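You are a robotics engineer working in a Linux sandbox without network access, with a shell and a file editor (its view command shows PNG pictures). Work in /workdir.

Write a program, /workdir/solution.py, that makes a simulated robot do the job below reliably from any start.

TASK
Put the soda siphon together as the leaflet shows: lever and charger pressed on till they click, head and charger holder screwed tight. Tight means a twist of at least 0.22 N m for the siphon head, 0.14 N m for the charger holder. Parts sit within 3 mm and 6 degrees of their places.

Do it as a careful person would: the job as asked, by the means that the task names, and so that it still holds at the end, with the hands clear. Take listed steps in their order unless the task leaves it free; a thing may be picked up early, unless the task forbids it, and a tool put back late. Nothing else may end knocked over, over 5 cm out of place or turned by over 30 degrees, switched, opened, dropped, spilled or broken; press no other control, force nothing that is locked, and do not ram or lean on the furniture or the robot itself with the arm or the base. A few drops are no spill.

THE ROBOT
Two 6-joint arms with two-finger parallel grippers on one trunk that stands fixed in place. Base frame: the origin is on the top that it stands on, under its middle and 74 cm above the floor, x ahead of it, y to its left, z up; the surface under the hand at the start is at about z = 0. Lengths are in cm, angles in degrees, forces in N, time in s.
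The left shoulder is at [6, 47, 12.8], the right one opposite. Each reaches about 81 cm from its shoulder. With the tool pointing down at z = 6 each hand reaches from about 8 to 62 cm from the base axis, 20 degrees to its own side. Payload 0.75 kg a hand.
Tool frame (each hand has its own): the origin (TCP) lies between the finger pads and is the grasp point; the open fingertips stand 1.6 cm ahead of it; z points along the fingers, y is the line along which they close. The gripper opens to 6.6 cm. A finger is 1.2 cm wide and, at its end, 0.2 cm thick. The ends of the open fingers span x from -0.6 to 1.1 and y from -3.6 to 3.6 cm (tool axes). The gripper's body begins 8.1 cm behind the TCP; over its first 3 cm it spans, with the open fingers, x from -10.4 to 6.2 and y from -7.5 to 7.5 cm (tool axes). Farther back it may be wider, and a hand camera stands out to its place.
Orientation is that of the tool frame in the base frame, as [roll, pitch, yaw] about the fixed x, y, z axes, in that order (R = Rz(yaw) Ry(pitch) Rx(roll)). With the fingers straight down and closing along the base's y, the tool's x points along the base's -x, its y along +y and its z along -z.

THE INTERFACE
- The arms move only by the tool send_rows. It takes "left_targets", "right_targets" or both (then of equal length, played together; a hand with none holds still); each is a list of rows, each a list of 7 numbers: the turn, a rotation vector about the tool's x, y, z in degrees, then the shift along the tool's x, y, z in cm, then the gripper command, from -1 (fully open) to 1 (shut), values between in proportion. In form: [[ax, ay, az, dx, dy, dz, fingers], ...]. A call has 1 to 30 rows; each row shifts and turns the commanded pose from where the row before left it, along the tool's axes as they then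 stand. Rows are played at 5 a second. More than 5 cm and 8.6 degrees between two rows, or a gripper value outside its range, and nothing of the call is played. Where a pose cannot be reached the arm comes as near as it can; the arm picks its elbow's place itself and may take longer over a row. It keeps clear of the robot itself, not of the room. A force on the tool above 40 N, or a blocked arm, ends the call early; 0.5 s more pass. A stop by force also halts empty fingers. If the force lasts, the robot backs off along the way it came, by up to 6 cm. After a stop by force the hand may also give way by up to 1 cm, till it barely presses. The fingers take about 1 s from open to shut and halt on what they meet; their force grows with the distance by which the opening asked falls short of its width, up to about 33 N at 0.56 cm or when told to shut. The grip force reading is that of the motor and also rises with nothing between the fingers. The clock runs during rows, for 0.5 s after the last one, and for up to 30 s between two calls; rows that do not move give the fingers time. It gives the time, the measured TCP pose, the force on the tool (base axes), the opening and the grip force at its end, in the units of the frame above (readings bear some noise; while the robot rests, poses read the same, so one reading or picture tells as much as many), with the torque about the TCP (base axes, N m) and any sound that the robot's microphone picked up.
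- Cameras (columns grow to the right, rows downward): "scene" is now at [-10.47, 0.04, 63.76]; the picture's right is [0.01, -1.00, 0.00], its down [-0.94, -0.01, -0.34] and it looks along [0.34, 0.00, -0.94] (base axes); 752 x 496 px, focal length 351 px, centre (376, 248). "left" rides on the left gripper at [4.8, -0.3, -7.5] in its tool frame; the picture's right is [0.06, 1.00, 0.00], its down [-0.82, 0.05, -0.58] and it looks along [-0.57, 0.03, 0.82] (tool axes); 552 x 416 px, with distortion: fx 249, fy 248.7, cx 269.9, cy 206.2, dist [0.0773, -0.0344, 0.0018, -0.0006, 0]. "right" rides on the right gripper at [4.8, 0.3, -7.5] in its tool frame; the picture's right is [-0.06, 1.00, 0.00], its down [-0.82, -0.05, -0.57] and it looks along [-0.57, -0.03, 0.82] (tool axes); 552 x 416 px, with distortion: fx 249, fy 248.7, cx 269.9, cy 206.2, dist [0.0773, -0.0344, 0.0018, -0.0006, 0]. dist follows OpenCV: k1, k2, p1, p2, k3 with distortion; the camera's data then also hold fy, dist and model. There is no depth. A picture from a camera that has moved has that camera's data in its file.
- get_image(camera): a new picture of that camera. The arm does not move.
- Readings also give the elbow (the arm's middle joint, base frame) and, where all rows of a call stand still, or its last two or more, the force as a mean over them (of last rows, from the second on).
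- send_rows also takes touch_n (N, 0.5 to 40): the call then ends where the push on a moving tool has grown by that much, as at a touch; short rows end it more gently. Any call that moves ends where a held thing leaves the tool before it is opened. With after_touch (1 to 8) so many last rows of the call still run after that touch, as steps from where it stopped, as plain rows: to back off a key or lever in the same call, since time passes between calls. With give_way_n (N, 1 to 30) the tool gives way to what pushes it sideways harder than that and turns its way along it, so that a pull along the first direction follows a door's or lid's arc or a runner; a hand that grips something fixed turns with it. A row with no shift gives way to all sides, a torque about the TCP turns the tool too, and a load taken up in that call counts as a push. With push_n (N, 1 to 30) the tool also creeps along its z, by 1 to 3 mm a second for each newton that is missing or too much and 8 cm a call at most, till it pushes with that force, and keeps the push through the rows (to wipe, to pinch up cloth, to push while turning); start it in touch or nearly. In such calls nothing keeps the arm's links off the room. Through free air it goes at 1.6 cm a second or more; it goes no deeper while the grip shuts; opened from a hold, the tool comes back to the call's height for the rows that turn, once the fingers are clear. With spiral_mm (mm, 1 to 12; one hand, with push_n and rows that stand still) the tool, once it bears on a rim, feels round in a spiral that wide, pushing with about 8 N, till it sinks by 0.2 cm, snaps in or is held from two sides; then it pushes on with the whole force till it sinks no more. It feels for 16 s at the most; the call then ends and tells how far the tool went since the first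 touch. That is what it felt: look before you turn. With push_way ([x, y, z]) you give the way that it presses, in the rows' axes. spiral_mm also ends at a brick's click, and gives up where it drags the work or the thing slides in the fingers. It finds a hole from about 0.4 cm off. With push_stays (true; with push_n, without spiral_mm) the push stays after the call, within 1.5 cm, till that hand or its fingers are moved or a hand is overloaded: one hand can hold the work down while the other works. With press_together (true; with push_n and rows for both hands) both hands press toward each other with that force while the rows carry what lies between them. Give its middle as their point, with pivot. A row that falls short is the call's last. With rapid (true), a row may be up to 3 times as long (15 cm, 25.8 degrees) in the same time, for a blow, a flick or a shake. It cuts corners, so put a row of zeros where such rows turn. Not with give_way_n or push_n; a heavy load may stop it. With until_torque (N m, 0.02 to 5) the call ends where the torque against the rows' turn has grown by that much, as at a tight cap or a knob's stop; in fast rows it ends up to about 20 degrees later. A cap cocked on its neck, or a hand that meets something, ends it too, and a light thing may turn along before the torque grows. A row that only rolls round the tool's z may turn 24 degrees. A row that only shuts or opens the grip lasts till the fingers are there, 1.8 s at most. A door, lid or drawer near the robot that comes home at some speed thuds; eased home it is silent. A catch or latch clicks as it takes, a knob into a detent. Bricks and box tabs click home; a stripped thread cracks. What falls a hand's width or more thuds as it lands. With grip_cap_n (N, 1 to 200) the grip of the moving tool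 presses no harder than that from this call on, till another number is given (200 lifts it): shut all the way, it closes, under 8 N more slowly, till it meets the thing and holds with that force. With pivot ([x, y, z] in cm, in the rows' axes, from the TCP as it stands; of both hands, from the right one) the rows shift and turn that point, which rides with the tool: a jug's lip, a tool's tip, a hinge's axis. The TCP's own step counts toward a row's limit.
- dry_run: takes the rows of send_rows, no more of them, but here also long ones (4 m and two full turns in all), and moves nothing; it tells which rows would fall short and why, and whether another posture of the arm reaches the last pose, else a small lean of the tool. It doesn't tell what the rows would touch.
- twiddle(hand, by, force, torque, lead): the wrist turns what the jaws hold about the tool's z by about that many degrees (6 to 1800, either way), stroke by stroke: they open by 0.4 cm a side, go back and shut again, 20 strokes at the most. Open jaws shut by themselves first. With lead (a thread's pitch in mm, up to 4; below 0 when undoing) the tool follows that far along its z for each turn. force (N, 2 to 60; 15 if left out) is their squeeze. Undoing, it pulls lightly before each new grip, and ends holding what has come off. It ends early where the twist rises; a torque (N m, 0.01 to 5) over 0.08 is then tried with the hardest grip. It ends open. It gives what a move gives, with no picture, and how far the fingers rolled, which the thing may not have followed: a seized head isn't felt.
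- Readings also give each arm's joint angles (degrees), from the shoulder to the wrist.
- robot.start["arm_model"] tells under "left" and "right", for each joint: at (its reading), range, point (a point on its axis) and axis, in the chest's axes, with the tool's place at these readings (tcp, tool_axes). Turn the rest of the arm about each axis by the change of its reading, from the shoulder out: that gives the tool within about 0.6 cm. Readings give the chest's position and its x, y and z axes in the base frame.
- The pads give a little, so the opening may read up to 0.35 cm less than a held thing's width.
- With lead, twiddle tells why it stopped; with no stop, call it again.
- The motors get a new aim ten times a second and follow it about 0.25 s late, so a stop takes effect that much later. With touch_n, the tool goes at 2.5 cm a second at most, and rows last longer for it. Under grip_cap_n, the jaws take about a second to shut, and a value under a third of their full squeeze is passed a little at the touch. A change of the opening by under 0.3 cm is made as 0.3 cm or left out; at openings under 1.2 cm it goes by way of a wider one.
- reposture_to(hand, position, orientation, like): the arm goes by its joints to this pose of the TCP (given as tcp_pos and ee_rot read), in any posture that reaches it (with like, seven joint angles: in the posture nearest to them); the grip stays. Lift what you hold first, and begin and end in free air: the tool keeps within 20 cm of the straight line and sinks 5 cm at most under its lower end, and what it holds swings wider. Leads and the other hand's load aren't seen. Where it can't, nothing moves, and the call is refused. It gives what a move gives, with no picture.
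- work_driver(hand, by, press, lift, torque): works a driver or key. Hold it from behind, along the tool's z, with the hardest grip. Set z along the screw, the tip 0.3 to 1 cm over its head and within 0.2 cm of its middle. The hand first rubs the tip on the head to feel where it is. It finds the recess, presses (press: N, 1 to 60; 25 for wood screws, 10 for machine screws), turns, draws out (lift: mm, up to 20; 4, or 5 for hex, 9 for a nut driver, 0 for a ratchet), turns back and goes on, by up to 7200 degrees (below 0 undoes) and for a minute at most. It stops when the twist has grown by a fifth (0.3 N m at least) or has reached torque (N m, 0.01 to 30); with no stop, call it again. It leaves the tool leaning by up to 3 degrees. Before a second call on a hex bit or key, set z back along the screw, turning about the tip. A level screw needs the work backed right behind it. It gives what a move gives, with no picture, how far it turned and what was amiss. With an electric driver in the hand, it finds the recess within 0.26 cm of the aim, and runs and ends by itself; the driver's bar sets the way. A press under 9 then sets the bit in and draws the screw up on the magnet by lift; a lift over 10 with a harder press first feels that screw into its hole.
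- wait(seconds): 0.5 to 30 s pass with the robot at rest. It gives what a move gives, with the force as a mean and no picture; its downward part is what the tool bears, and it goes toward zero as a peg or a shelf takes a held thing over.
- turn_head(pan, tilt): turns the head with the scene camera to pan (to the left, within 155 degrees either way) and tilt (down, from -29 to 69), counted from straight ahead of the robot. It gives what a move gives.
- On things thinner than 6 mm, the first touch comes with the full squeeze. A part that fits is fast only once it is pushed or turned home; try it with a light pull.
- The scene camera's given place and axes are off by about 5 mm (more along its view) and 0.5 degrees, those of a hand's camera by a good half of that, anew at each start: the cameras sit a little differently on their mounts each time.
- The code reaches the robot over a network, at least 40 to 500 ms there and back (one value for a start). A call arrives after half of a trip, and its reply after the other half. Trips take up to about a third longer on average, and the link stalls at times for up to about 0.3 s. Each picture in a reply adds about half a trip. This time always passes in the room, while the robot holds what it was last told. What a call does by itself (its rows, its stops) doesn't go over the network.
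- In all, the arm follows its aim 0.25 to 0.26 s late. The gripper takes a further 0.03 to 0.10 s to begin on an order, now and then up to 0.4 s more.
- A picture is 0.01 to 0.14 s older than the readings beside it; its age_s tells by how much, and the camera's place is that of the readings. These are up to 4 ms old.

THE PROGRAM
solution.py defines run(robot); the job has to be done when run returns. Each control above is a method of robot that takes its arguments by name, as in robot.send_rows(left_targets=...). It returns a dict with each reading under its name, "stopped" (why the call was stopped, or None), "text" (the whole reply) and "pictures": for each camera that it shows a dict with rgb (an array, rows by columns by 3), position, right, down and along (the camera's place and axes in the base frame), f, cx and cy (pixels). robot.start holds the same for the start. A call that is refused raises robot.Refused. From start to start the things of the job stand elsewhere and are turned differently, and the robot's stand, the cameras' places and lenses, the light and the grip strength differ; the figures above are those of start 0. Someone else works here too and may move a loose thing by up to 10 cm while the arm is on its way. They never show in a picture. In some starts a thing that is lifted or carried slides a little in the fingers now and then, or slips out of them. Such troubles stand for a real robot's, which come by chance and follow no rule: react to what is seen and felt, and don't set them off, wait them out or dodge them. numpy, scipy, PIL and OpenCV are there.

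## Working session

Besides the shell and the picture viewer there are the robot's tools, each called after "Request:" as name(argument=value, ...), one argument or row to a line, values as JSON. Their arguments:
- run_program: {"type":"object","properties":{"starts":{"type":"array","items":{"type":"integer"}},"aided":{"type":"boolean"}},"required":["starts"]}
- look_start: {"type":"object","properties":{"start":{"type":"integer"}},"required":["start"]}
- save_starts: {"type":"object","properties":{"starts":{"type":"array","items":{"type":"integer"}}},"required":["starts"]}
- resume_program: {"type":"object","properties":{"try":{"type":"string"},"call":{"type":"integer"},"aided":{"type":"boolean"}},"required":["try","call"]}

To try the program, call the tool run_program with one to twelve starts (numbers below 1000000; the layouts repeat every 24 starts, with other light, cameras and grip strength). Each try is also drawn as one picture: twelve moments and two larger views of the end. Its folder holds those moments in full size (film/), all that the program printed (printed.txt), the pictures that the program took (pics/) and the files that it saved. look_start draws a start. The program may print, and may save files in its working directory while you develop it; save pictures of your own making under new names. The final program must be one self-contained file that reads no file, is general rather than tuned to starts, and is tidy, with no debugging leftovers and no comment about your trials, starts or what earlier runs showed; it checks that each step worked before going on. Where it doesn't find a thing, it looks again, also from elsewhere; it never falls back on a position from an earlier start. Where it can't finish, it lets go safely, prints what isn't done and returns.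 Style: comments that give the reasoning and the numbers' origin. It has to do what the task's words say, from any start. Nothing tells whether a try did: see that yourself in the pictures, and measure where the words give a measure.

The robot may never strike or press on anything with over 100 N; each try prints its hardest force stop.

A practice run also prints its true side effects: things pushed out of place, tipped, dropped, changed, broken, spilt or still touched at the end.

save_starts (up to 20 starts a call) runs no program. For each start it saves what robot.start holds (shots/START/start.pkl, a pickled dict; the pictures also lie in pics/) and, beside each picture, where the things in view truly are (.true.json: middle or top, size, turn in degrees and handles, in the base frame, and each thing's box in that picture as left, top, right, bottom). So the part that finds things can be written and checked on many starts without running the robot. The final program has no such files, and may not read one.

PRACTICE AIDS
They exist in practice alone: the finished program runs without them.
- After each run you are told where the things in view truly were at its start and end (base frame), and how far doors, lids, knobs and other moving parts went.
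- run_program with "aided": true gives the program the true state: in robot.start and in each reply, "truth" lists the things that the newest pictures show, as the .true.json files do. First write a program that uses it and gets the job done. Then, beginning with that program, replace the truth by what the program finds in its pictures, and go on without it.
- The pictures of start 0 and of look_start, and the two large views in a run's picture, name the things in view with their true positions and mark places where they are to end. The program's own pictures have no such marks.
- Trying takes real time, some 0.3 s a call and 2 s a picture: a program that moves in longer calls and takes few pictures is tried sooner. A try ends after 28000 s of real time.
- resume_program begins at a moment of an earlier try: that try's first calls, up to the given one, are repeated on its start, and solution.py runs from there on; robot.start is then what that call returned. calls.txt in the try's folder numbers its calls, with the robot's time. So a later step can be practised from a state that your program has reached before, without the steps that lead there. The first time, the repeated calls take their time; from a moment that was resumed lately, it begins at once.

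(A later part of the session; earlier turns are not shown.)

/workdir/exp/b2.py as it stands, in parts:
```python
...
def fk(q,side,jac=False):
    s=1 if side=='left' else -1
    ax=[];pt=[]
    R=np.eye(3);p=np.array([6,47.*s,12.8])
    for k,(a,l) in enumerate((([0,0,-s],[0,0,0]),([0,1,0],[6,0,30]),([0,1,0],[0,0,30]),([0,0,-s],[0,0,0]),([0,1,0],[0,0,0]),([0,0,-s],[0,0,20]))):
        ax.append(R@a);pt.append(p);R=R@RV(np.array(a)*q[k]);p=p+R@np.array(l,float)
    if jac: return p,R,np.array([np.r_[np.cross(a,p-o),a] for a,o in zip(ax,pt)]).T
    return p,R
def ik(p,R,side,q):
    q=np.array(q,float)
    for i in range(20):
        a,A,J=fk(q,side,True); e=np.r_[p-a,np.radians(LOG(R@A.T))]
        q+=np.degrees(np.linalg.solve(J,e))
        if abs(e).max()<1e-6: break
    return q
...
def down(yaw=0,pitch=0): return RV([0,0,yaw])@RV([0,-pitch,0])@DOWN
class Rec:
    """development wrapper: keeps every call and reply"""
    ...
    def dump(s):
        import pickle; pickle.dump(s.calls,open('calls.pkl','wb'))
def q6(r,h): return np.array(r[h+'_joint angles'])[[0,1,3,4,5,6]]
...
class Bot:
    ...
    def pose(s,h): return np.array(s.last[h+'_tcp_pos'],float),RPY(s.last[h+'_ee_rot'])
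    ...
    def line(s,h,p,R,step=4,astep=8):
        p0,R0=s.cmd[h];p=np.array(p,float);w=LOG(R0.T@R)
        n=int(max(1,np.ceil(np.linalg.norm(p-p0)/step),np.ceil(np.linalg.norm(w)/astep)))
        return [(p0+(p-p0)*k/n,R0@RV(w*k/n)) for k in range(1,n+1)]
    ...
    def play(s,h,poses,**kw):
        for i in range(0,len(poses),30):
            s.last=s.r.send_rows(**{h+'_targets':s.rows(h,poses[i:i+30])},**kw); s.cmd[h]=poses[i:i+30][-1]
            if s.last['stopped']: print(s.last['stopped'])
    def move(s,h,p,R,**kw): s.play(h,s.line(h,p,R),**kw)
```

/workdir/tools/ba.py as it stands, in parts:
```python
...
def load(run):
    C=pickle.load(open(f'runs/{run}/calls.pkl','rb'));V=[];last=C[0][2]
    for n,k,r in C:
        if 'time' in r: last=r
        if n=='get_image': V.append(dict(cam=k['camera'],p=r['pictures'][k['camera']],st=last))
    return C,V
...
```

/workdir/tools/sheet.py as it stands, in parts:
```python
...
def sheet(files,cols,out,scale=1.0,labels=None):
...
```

View /workdir/view/a.png

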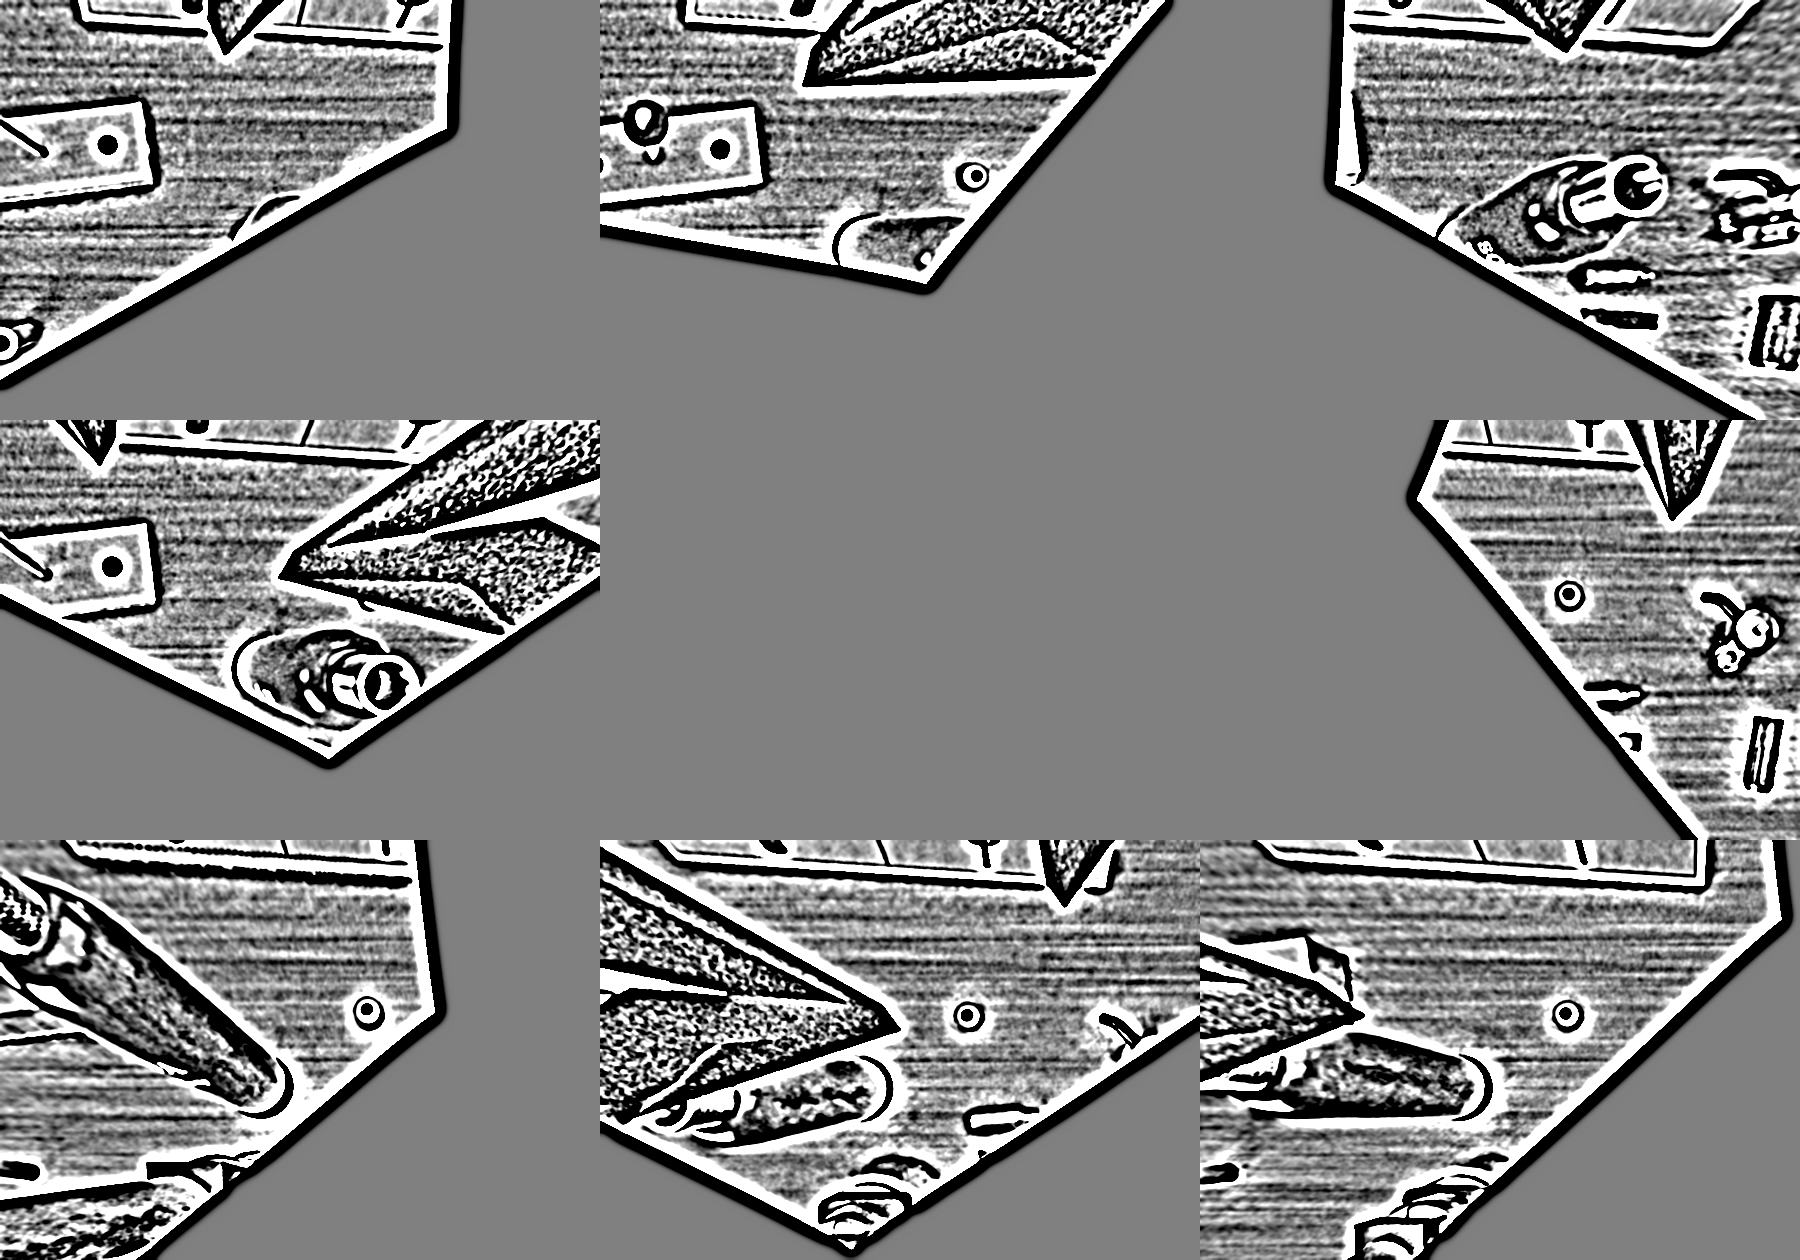

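```bash
cd /workdir; cat exp/b2.py > solution.py; cat >> solution.py <<'E'
def run(robot):
    robot=Rec(robot); b=Bot(robot); out=[]
    for h,s in(('left',1),('right',-1)): b.move(h,[15,s*30,30],down(-s*45))
    b.move('left',[32,50,30],down(0))
    h='right'
    for p,R in(([15,-8,24],down(60)),([10,-25,22],down(80,45))):
        b.move(h,p,R)
        b.last=robot.reposture_to(hand=h,position=list(p),orientation=list(Rot.from_matrix(R).as_euler('xyz',degrees=True))); print(b.last['text'][-300:])
        q0=ik(np.array(p,float),R,h,q6(b.last,h))
        def go(offs,tag):
            b.play(h,[fk(q0+o,h) for o in offs]); rd(offs[-1],tag)
        def rd(o,tag):
            q=ik(*b.pose(h),h,q0); out.append((tag,b.last['time'],o+np.zeros(6),q-q0,q6(b.last,h)-q0,b.last[h+'_force'],b.last[h+'_torque']))
        sg=np.array([1,1,-1,1,1,1.])
        for a in list(np.arange(0,3.1,.25))+list(np.arange(2.75,-3.1,-.25))+list(np.arange(-2.75,0.1,.25)): go([a*sg],'ramp')
        for a in(3,-3,0):
            go([a*sg],'step')
            for k in range(4): b.last=robot.wait(seconds=.5*2**k); rd(a*sg,'wait')
        for a in(.5,-.5,1,-1,1.5,-1.5,2,-2):
            go([a*sg]*2+[0*sg],'pulse')
    pickle.dump(out,open('id.pkl','wb'))
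import pickle
E
```

```text
(no output)
```

Request:
run_program(
  starts=[3,11,13],
  aided=true,
)

```text
start 3: the program crashed; ended at 68 s after 60 calls; force stops 0; side effects: none; picture: runs/008_start3/film.png
truly, at the start (base frame, cm): soda siphon bottle middle [32.3, 24.8, 7.7], turned -67.0 degrees; neck tube middle [0.7, 23.1, 2.4], turned -118.0 degrees; dip tube middle [18.6, 24.6, 8.2], turned -108.0 degrees; gasket middle [3.1, -7.2, 0.4], turned -175.0 degrees; siphon head middle [24.2, -15.8, 2.8], turned -14.0 degrees; siphon lever middle [17.5, -28.5, 0.9], turned 33.0 degrees; soda charger middle [12.5, 7.4, 0.9], turned 38.0 degrees; charger holder middle [19.3, -5.6, 1.4], turned 156.0 degrees; drying block middle [18.6, 24.6, 1.5], turned -108.0 degrees
truly, at the end (base frame, cm): soda siphon bottle middle [32.3, 24.8, 7.7], turned -67.0 degrees; neck tube middle [0.7, 23.1, 2.4], turned -118.0 degrees; dip tube middle [18.6, 24.6, 8.2], turned -108.0 degrees; gasket middle [3.1, -7.2, 0.4], turned -175.0 degrees; siphon head middle [24.2, -15.8, 2.8], turned -14.0 degrees; siphon lever middle [17.5, -28.5, 0.9], turned 33.0 degrees; soda charger middle [12.5, 7.4, 0.9], turned 38.0 degrees; charger holder middle [19.3, -5.6, 1.4], turned 156.0 degrees; leaflet middle [42.6, -6.0, 13.3], turned -90.0 degrees; drying block middle [18.6, 24.6, 1.5], turned -108.0 degrees
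_torque: [-0.37, 0.04, -0.01]
right_gripper_width: 6.6
right_grasp_force: 0.0
right_joint angles: [76.9, 8.1, 0.0, 78.3, -0.2, 94.4, 16.9]
right_elbow: [8.29, -37.09, 41.7]
chest position: [0.0, 0.01, 12.79]
chest axes: [[1.0, 0.0, 0.0], [0.0, 1.0, 0.0], [0.0, 0.0, 1.0]]
head pan, tilt: [-6.5, 66.1]
Traceback (most recent call last):
  File "solution.py", line 100, in run
    go([a*sg],'step')
    ~~^^^^^^^^^^^^^^^
  File "solution.py", line 94, in go
    b.play(h,[fk(q0+o,h) for o in offs]); rd(offs[-1],tag)
    ~~~~~~^^^^^^^^^^^^^^^^^^^^^^^^^^^^^^
  File "solution.py", line 81, in play
    s.last=s.r.send_rows(**{h+'_targets':s.rows(h,poses[i:i+30])},**kw); s.cmd[h]=poses[i:i+30][-1]
           ~~~~~~~~~~~~~^^^^^^^^^^^^^^^^^^^^^^^^^^^^^^^^^^^^^^^^^^^^^^^
  File "solution.py", line 50, in g
    r=f(**k); s.calls.append((n,k,r)); return r
Refused: row 1 steps farther than a row can; nothing moved

start 11: the program crashed; ended at 61 s after 60 calls; force stops 0; side effects: none; picture: runs/008_start11/film.png
truly, at the start (base frame, cm): soda siphon bottle middle [21.8, 2.5, 7.7], turned 109.0 degrees; neck tube middle [28.8, 29.8, 2.4], turned 21.0 degrees; dip tube middle [15.9, 17.7, 8.2], turned -89.0 degrees; gasket middle [26.7, 13.5, 0.4], turned -166.0 degrees; siphon head middle [21.5, -20.5, 2.8], turned -31.0 degrees; siphon lever middle [26.8, -9.2, 0.9], turned 83.0 degrees; soda charger middle [6.7, 23.2, 0.9], turned -178.0 degrees; charger holder middle [16.6, -9.1, 1.4], turned 178.0 degrees; leaflet middle [42.8, -2.2, 13.3], turned -87.0 degrees; drying block middle [15.9, 17.7, 1.5], turned -89.0 degrees; leaflet middle [65.1, -4.0, 13.3], turned 90.0 degrees
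truly, at the end (base frame, cm): soda siphon bottle middle [21.8, 2.5, 7.7], turned 109.0 degrees; neck tube middle [28.8, 29.8, 2.4], turned 21.0 degrees; dip tube middle [15.9, 17.7, 8.2], turned -89.0 degrees; gasket middle [26.7, 13.5, 0.4], turned -166.0 degrees; siphon head middle [21.5, -20.5, 2.8], turned -31.0 degrees; siphon lever middle [26.8, -9.2, 0.9], turned 83.0 degrees; soda charger middle [6.7, 23.2, 0.9], turned -178.0 degrees; charger holder middle [16.6, -9.1, 1.4], turned 178.0 degrees; drying block middle [15.9, 17.7, 1.5], turned -89.0 degrees; leaflet middle [42.8, -2.2, 13.3], turned -87.0 degrees
torque: [0.04, -0.12, -0.04]
right_gripper_width: 6.59
right_grasp_force: 0.0
right_joint angles: [77.1, 8.1, 0.0, 78.2, 0.0, 94.3, 17.0]
right_elbow: [8.29, -37.1, 41.7]
chest position: [-0.0, -0.01, 12.79]
chest axes: [[1.0, 0.0, 0.0], [0.0, 1.0, 0.0], [0.0, 0.0, 1.0]]
head pan, tilt: [-5.8, 68.8]
Traceback (most recent call last):
  File "solution.py", line 100, in run
    go([a*sg],'step')
    ~~^^^^^^^^^^^^^^^
  File "solution.py", line 94, in go
    b.play(h,[fk(q0+o,h) for o in offs]); rd(offs[-1],tag)
    ~~~~~~^^^^^^^^^^^^^^^^^^^^^^^^^^^^^^
  File "solution.py", line 81, in play
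    s.last=s.r.send_rows(**{h+'_targets':s.rows(h,poses[i:i+30])},**kw); s.cmd[h]=poses[i:i+30][-1]
           ~~~~~~~~~~~~~^^^^^^^^^^^^^^^^^^^^^^^^^^^^^^^^^^^^^^^^^^^^^^^
  File "solution.py", line 50, in g
    r=f(**k); s.calls.append((n,k,r)); return r
Refused: row 1 steps farther than a row can; nothing moved

start 13: the program crashed; ended at 63 s after 60 calls; force stops 0; side effects: none; picture: runs/008_start13/film.png
truly, at the start (base frame, cm): soda siphon bottle middle [12.0, 3.6, 7.7], turned -117.0 degrees; neck tube middle [3.6, 27.0, 2.4], turned 149.0 degrees; dip tube middle [20.7, 24.2, 8.2], turned -83.0 degrees; gasket middle [19.1, -7.1, 0.4], turned -10.0 degrees; siphon head middle [15.3, -21.8, 2.8], turned 134.0 degrees; siphon lever middle [4.9, -10.9, 0.9], turned -5.0 degrees; soda charger middle [9.0, -10.7, 0.9], turned -86.0 degrees; charger holder middle [3.5, -25.7, 1.4], turned -10.0 degrees; leaflet middle [42.7, -0.3, 13.3], turned -94.0 degrees; drying block middle [20.7, 24.2, 1.5], turned -83.0 degrees; leaflet middle [65.1, -4.0, 13.3], turned 90.0 degrees
truly, at the end (base frame, cm): soda siphon bottle middle [12.0, 3.6, 7.7], turned -117.0 degrees; neck tube middle [3.6, 27.0, 2.4], turned 149.0 degrees; dip tube middle [20.7, 24.2, 8.2], turned -83.0 degrees; gasket middle [19.1, -7.1, 0.4], turned -10.0 degrees; siphon head middle [15.3, -21.8, 2.8], turned 134.0 degrees; siphon lever middle [4.9, -10.9, 0.9], turned -5.0 degrees; soda charger middle [9.0, -10.7, 0.9], turned -86.0 degrees; charger holder middle [3.5, -25.7, 1.4], turned -10.0 degrees; leaflet middle [42.7, -0.3, 13.3], turned -94.0 degrees; drying block middle [20.7, 24.2, 1.5], turned -83.0 degrees
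_torque: [-0.11, -0.09, -0.02]
right_gripper_width: 6.6
right_grasp_force: 0.0
right_joint angles: [76.9, 8.1, 0.0, 78.0, 0.0, 94.4, 17.0]
right_elbow: [8.31, -37.11, 41.69]
chest position: [-0.0, 0.0, 12.8]
chest axes: [[1.0, 0.0, 0.0], [0.0, 1.0, 0.0], [0.0, 0.0, 1.0]]
head pan, tilt: [-8.1, 67.4]
Traceback (most recent call last):
  File "solution.py", line 100, in run
    go([a*sg],'step')
    ~~^^^^^^^^^^^^^^^
  File "solution.py", line 94, in go
    b.play(h,[fk(q0+o,h) for o in offs]); rd(offs[-1],tag)
    ~~~~~~^^^^^^^^^^^^^^^^^^^^^^^^^^^^^^
  File "solution.py", line 81, in play
    s.last=s.r.send_rows(**{h+'_targets':s.rows(h,poses[i:i+30])},**kw); s.cmd[h]=poses[i:i+30][-1]
           ~~~~~~~~~~~~~^^^^^^^^^^^^^^^^^^^^^^^^^^^^^^^^^^^^^^^^^^^^^^^
  File "solution.py", line 50, in g
    r=f(**k); s.calls.append((n,k,r)); return r
Refused: row 1 steps farther than a row can; nothing moved
```

```bash
cd /workdir; cat > tools/plot.py <<'E'
import cv2,numpy as np
COL=[(200,0,0),(0,140,0),(0,0,220),(0,140,200),(160,0,160),(120,120,0),(0,0,0)]
def plot(series,w=640,h=260,title='',dots=True,xl=None,yl=None):
    im=np.full((h,w,3),255,np.uint8);X=np.concatenate([s[0] for s in series]);Y=np.concatenate([s[1] for s in series])
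    x0,x1=xl or (X.min(),X.max());y0,y1=yl or (Y.min(),Y.max())
    f=lambda x,y:np.stack([40+(np.array(x)-x0)/(x1-x0+1e-9)*(w-50),h-20-(np.array(y)-y0)/(y1-y0+1e-9)*(h-30)],-1).astype(np.int32)
    def ticks(a,b):
        s=10**np.floor(np.log10((b-a)/4+1e-9));s*=[1,2,5,10][np.searchsorted([1.5,3,7],(b-a)/6/s)];return np.arange(np.ceil(a/s)*s,b+1e-9,s)
    for y in ticks(y0,y1): p=f([x0,x1],[y,y]);cv2.line(im,tuple(p[0]),tuple(p[1]),(225,)*3);cv2.putText(im,'%.3g'%round(y,6),(0,p[0][1]+4),0,.38,(0,0,0))
    for x in ticks(x0,x1): p=f([x,x],[y0,y1]);cv2.line(im,tuple(p[0]),tuple(p[1]),(225,)*3);cv2.putText(im,'%.3g'%round(x,6),(p[0][0]-8,h-5),0,.38,(0,0,0))
    for k,s in enumerate(series):
        p=f(s[0],s[1])
        if len(s)<3: cv2.polylines(im,[p],False,COL[k%7],1,cv2.LINE_AA)
        if dots:
            for q in p: cv2.circle(im,tuple(q),2,COL[k%7],-1)
    cv2.putText(im,title,(45,14),0,.5,(0,0,0));return im
E
python3 - <<'E'
import sys,pickle,numpy as np
sys.path.insert(0,'tools')
from plot import *; from sheet import sheet
ims=[]
D=[pickle.load(open(f'runs/008_start{s}/id.pkl','rb')) for s in(3,11,13)]
for j in range(6):
  for half in(0,1):
    S=[]
    for k,d in enumerate(D):
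        d=d[:len(d)//2] if half==0 else d[len(d)//2:]
        if k==0: c=(np.arange(len(d)),[o[2][j] for o in d])
        S.append((np.arange(len(d)),[(o[3] if j<3 else o[4])[j] for o in d]))
    ims.append(plot(S+[c],950,300,f'joint {j} pose {half}'))
sheet(ims,2,'view/a.png')
E
cat runs/008_start3/printed.txt
```

```text
_torque: [-0.37, 0.04, -0.01]
right_gripper_width: 6.6
right_grasp_force: 0.0
right_joint angles: [76.9, 8.1, 0.0, 78.3, -0.2, 94.4, 16.9]
right_elbow: [8.29, -37.09, 41.7]
chest position: [0.0, 0.01, 12.79]
chest axes: [[1.0, 0.0, 0.0], [0.0, 1.0, 0.0], [0.0, 0.0, 1.0]]
head pan, tilt: [-6.5, 66.1]
Traceback (most recent call last):
  File "solution.py", line 100, in run
    go([a*sg],'step')
    ~~^^^^^^^^^^^^^^^
  File "solution.py", line 94, in go
    b.play(h,[fk(q0+o,h) for o in offs]); rd(offs[-1],tag)
    ~~~~~~^^^^^^^^^^^^^^^^^^^^^^^^^^^^^^
  File "solution.py", line 81, in play
    s.last=s.r.send_rows(**{h+'_targets':s.rows(h,poses[i:i+30])},**kw); s.cmd[h]=poses[i:i+30][-1]
           ~~~~~~~~~~~~~^^^^^^^^^^^^^^^^^^^^^^^^^^^^^^^^^^^^^^^^^^^^^^^
  File "solution.py", line 50, in g
    r=f(**k); s.calls.append((n,k,r)); return r
Refused: row 1 steps farther than a row can; nothing movedTraceback (most recent call last):
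  File "<stdin>", line 5, in <module>
FileNotFoundError: [Errno 2] No such file or directory: 'runs/008_start3/id.pkl'
```

View /workdir/view/a.png

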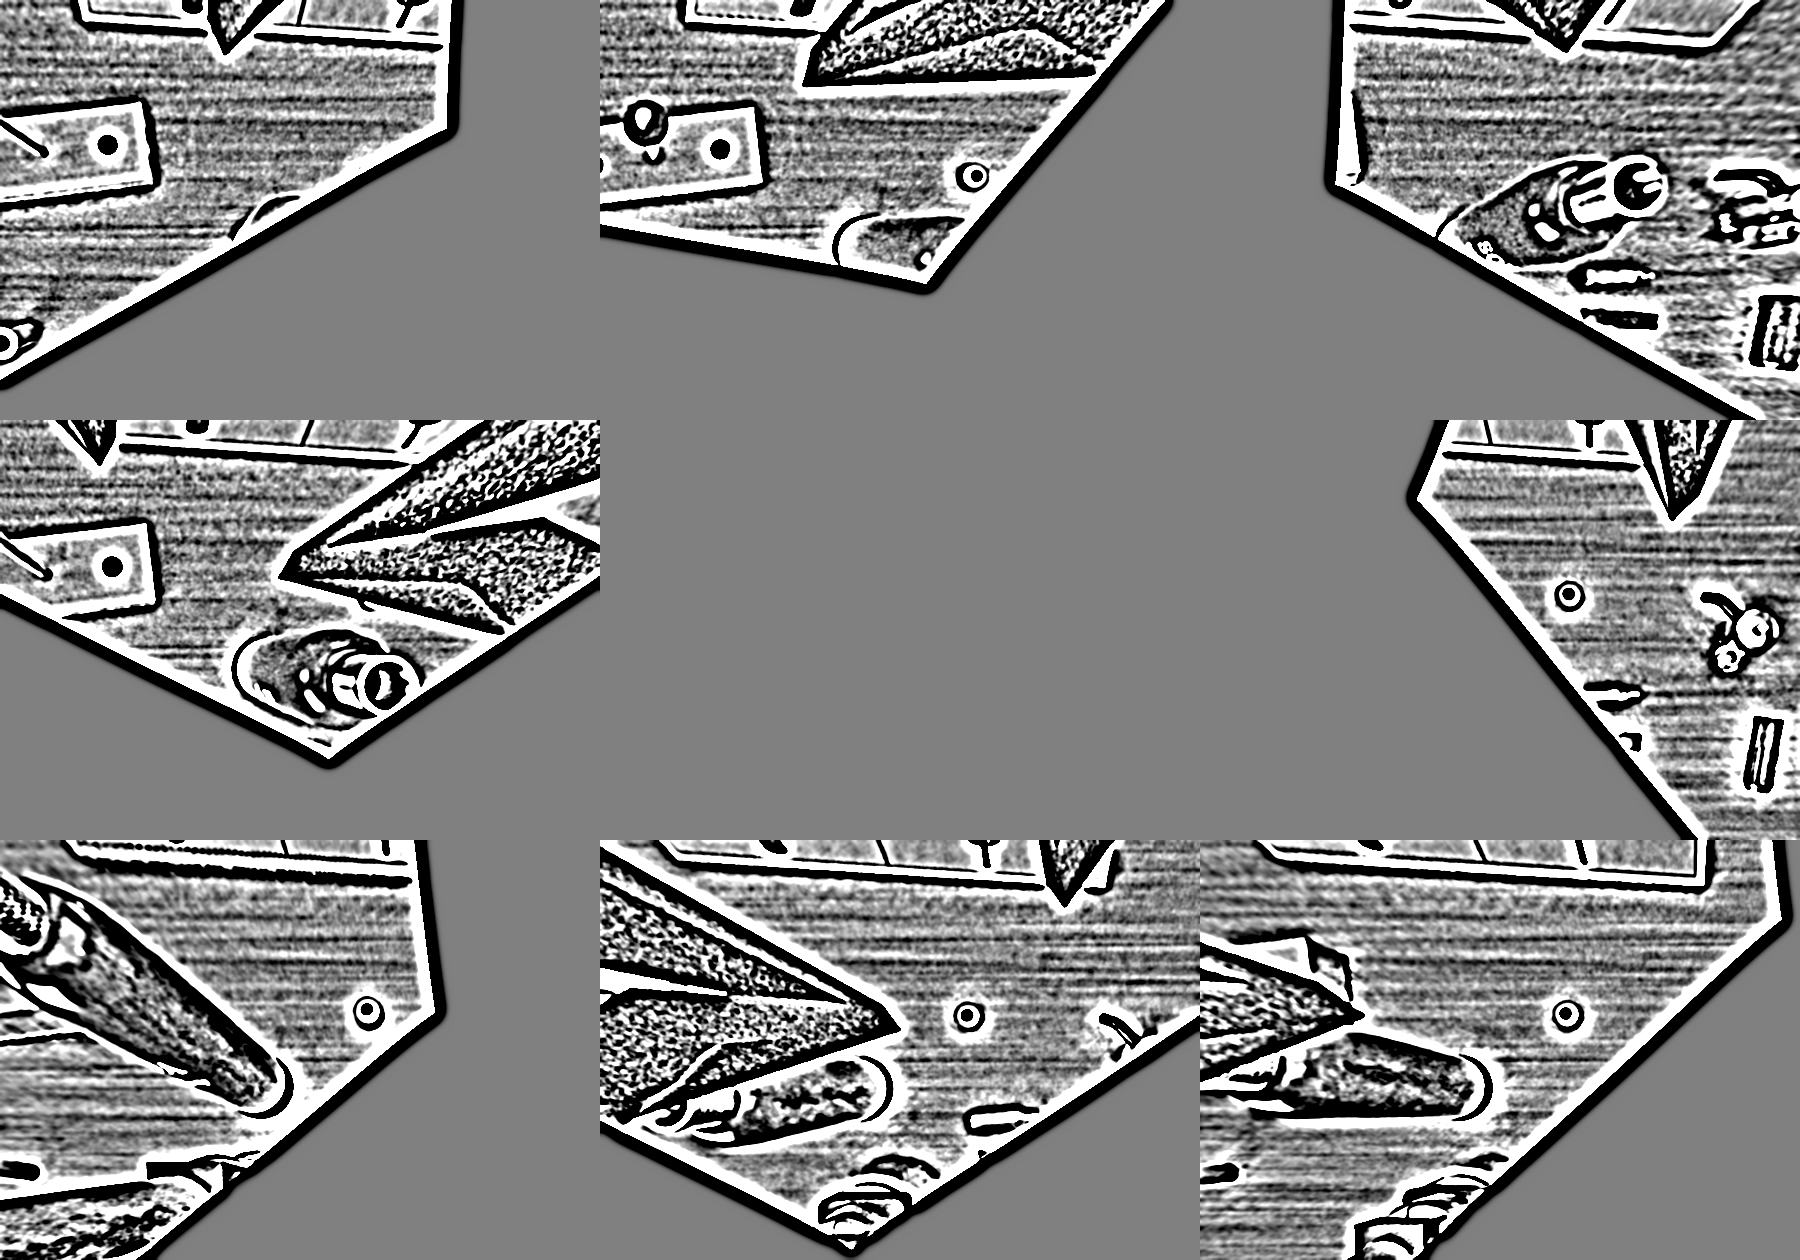

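```bash
cd /workdir; ls; ls tools exp runs view; cat tools/geo.py; cat exp/rec.py; cat solution.py
```

```text
exp
pics
runs
shots
solution.py
start0
tools
view
exp:
b2.py
base.py
rec.py

runs:
002_start1
004_start0
005_start3
006_start3
007_start11
007_start13
007_start21
008_start11
008_start13
008_start3

tools:
ba.py
epi.py
gauge.py
geo.py
kinfit.py
plot.py
sheet.py
tab.py

view:
a.png
b.png
c.png
import numpy as np,cv2
from scipy.spatial.transform import Rotation as Rot
np.set_printoptions(precision=2,suppress=True,linewidth=200)
def RPY(a): return Rot.from_euler('xyz',a,degrees=True).as_matrix()
def RV(v): return Rot.from_rotvec(np.radians(v)).as_matrix()
def LOG(R): return np.degrees(Rot.from_matrix(R).as_rotvec())
def camR(p):
    M=np.array([p['right'],p['down'],p['along']]).T
    u,s,v=np.linalg.svd(M); return u@v
def projc(p,Q):
    x=Q[...,0]/Q[...,2];y=Q[...,1]/Q[...,2]
    if 'dist' in p:
        k1,k2,p1,p2,k3=p['dist'];r2=np.minimum(x*x+y*y,2.6);s=1+k1*r2+k2*r2*r2+k3*r2**3
        x,y=x*s+2*p1*x*y+p2*(r2+2*x*x),y*s+p1*(r2+2*y*y)+2*p2*x*y
    return np.stack([p['f']*x+p['cx'],p.get('fy',p['f'])*y+p['cy']],-1)
def proj(p,P,R=None,t=None):
    R=camR(p) if R is None else R; t=p['position'] if t is None else t
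    return projc(p,(np.asarray(P,float)-t)@R)
def circ(c,r,n=40):
    a=np.linspace(0,2*np.pi,n); return np.array(c)+r*np.stack([np.cos(a),np.sin(a),0*a],1)
def draw(im,p,P,col=(0,255,0),R=None,t=None,s=1):
    R=camR(p) if R is None else R; t=p['position'] if t is None else t
    Q=(P-t)@R
    if Q[:,2].min()<1 or np.abs(Q[:,:2]/Q[:,2:]).max()>1.6: return
    u=(projc(p,Q)+.5)*s-.5
    cv2.polylines(im,[(u*16).astype(np.int32)],False,col,1,cv2.LINE_AA,4)
def fk(q,side,jac=False):
    s=1 if side=='left' else -1
    ax=[];pt=[]
    R=np.eye(3);p=np.array([6,47.*s,12.8])
    for k,(a,l) in enumerate((([0,0,-s],[0,0,0]),([0,1,0],[6,0,30]),([0,1,0],[0,0,30]),([0,0,-s],[0,0,0]),([0,1,0],[0,0,0]),([0,0,-s],[0,0,20]))):
        ax.append(R@a);pt.append(p);R=R@RV(np.array(a)*q[k]);p=p+R@np.array(l,float)
    if jac: return p,R,np.array([np.r_[np.cross(a,p-o),a] for a,o in zip(ax,pt)]).T
    return p,R
def ik(p,R,side,q):
    q=np.array(q,float)
    for i in range(20):
        a,A,J=fk(q,side,True); e=np.r_[p-a,np.radians(LOG(R@A.T))]
        q+=np.degrees(np.linalg.solve(J,e))
        if abs(e).max()<1e-6: break
    return q
DOWN=np.diag([-1.,1,-1])
def down(yaw=0,pitch=0): return RV([0,0,yaw])@RV([0,-pitch,0])@DOWN
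class Rec:
    """development wrapper: keeps every call and reply"""
    def __init__(s,robot): s._r=robot; s.start=robot.start; s.Refused=robot.Refused; s.calls=[('start',{},robot.start)]
    def __getattr__(s,n):
        f=getattr(s._r,n)
        def g(**k):
            r=f(**k); s.calls.append((n,k,r)); return r
        return g
    def dump(s):
        import pickle; pickle.dump(s.calls,open('calls.pkl','wb'))
import numpy as np,cv2
from scipy.spatial.transform import Rotation as Rot
np.set_printoptions(precision=2,suppress=True,linewidth=200)
def RPY(a): return Rot.from_euler('xyz',a,degrees=True).as_matrix()
def RV(v): return Rot.from_rotvec(np.radians(v)).as_matrix()
def LOG(R): return np.degrees(Rot.from_matrix(R).as_rotvec())
def camR(p):
    M=np.array([p['right'],p['down'],p['along']]).T
    u,s,v=np.linalg.svd(M); return u@v
def projc(p,Q):
    x=Q[...,0]/Q[...,2];y=Q[...,1]/Q[...,2]
    if 'dist' in p:
        k1,k2,p1,p2,k3=p['dist'];r2=np.minimum(x*x+y*y,2.6);s=1+k1*r2+k2*r2*r2+k3*r2**3
        x,y=x*s+2*p1*x*y+p2*(r2+2*x*x),y*s+p1*(r2+2*y*y)+2*p2*x*y
    return np.stack([p['f']*x+p['cx'],p.get('fy',p['f'])*y+p['cy']],-1)
def proj(p,P,R=None,t=None):
    R=camR(p) if R is None else R; t=p['position'] if t is None else t
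    return projc(p,(np.asarray(P,float)-t)@R)
def circ(c,r,n=40):
    a=np.linspace(0,2*np.pi,n); return np.array(c)+r*np.stack([np.cos(a),np.sin(a),0*a],1)
def draw(im,p,P,col=(0,255,0),R=None,t=None,s=1):
    R=camR(p) if R is None else R; t=p['position'] if t is None else t
    Q=(P-t)@R
    if Q[:,2].min()<1 or np.abs(Q[:,:2]/Q[:,2:]).max()>1.6: return
    u=(projc(p,Q)+.5)*s-.5
    cv2.polylines(im,[(u*16).astype(np.int32)],False,col,1,cv2.LINE_AA,4)
def fk(q,side,jac=False):
    s=1 if side=='left' else -1
    ax=[];pt=[]
    R=np.eye(3);p=np.array([6,47.*s,12.8])
    for k,(a,l) in enumerate((([0,0,-s],[0,0,0]),([0,1,0],[6,0,30]),([0,1,0],[0,0,30]),([0,0,-s],[0,0,0]),([0,1,0],[0,0,0]),([0,0,-s],[0,0,20]))):
        ax.append(R@a);pt.append(p);R=R@RV(np.array(a)*q[k]);p=p+R@np.array(l,float)
    if jac: return p,R,np.array([np.r_[np.cross(a,p-o),a] for a,o in zip(ax,pt)]).T
    return p,R
def ik(p,R,side,q):
    q=np.array(q,float)
    for i in range(20):
        a,A,J=fk(q,side,True); e=np.r_[p-a,np.radians(LOG(R@A.T))]
        q+=np.degrees(np.linalg.solve(J,e))
        if abs(e).max()<1e-6: break
    return q
DOWN=np.diag([-1.,1,-1])
def down(yaw=0,pitch=0): return RV([0,0,yaw])@RV([0,-pitch,0])@DOWN
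class Rec:
    """development wrapper: keeps every call and reply"""
    def __init__(s,robot): s._r=robot; s.start=robot.start; s.Refused=robot.Refused; s.calls=[('start',{},robot.start)]
    def __getattr__(s,n):
        f=getattr(s._r,n)
        def g(**k):
            r=f(**k); s.calls.append((n,k,r)); return r
        return g
    def dump(s):
        import pickle; pickle.dump(s.calls,open('calls.pkl','wb'))
def q6(r,h): return np.array(r[h+'_joint angles'])[[0,1,3,4,5,6]]
LO=np.array([-175,-104,2,-175,-105,-175]);HI=np.array([175,70,178,175,126,175])
class Bot:
    def __init__(s,robot):
        s.r=robot; s.last=robot.start
        s.cmd={h:s.pose(h) for h in('left','right')}; s.g={'left':-1,'right':-1}
    def pose(s,h): return np.array(s.last[h+'_tcp_pos'],float),RPY(s.last[h+'_ee_rot'])
    def rows(s,h,poses):
        p0,R0=s.cmd[h];out=[]
        for p,R in poses:
            out.append([*map(float,LOG(R0.T@R)),*map(float,R0.T@(p-p0)),s.g[h]]);p0,R0=p,R
        return out
    def line(s,h,p,R,step=4,astep=8):
        p0,R0=s.cmd[h];p=np.array(p,float);w=LOG(R0.T@R)
        n=int(max(1,np.ceil(np.linalg.norm(p-p0)/step),np.ceil(np.linalg.norm(w)/astep)))
        return [(p0+(p-p0)*k/n,R0@RV(w*k/n)) for k in range(1,n+1)]
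    def ok(s,h,poses):
        q=q6(s.last,h)
        for p,R in poses:
            try: q2=ik(p,R,h,q)
            except Exception: return False
            if np.abs(fk(q2,h)[0]-p).max()>.01 or (q2<LO+5).any() or (q2>HI-5).any() or abs(q2-q).max()>16 or q2[2]<20: return False
            q=q2
        if len(poses)>30: return False
        return s.r.dry_run(**{h+'_targets':s.rows(h,poses)})['text'].startswith('every')
    def play(s,h,poses,**kw):
        for i in range(0,len(poses),30):
            s.last=s.r.send_rows(**{h+'_targets':s.rows(h,poses[i:i+30])},**kw); s.cmd[h]=poses[i:i+30][-1]
            if s.last['stopped']: print(s.last['stopped'])
    def move(s,h,p,R,**kw): s.play(h,s.line(h,p,R),**kw)
def run(robot):
    robot=Rec(robot); b=Bot(robot); out=[]
    for h,s in(('left',1),('right',-1)): b.move(h,[15,s*30,30],down(-s*45))
    b.move('left',[32,50,30],down(0))
    h='right'
    for p,R in(([15,-8,24],down(60)),([10,-25,22],down(80,45))):
        b.move(h,p,R)
        b.last=robot.reposture_to(hand=h,position=list(p),orientation=list(Rot.from_matrix(R).as_euler('xyz',degrees=True))); print(b.last['text'][-300:])
        q0=ik(np.array(p,float),R,h,q6(b.last,h))
        def go(offs,tag):
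            b.play(h,[fk(q0+o,h) for o in offs]); rd(offs[-1],tag)
        def rd(o,tag):
            q=ik(*b.pose(h),h,q0); out.append((tag,b.last['time'],o+np.zeros(6),q-q0,q6(b.last,h)-q0,b.last[h+'_force'],b.last[h+'_torque']))
        sg=np.array([1,1,-1,1,1,1.])
        for a in list(np.arange(0,3.1,.25))+list(np.arange(2.75,-3.1,-.25))+list(np.arange(-2.75,0.1,.25)): go([a*sg],'ramp')
        for a in(3,-3,0):
            go([a*sg],'step')
            for k in range(4): b.last=robot.wait(seconds=.5*2**k); rd(a*sg,'wait')
        for a in(.5,-.5,1,-1,1.5,-1.5,2,-2):
            go([a*sg]*2+[0*sg],'pulse')
    pickle.dump(out,open('id.pkl','wb'))
import pickle
```

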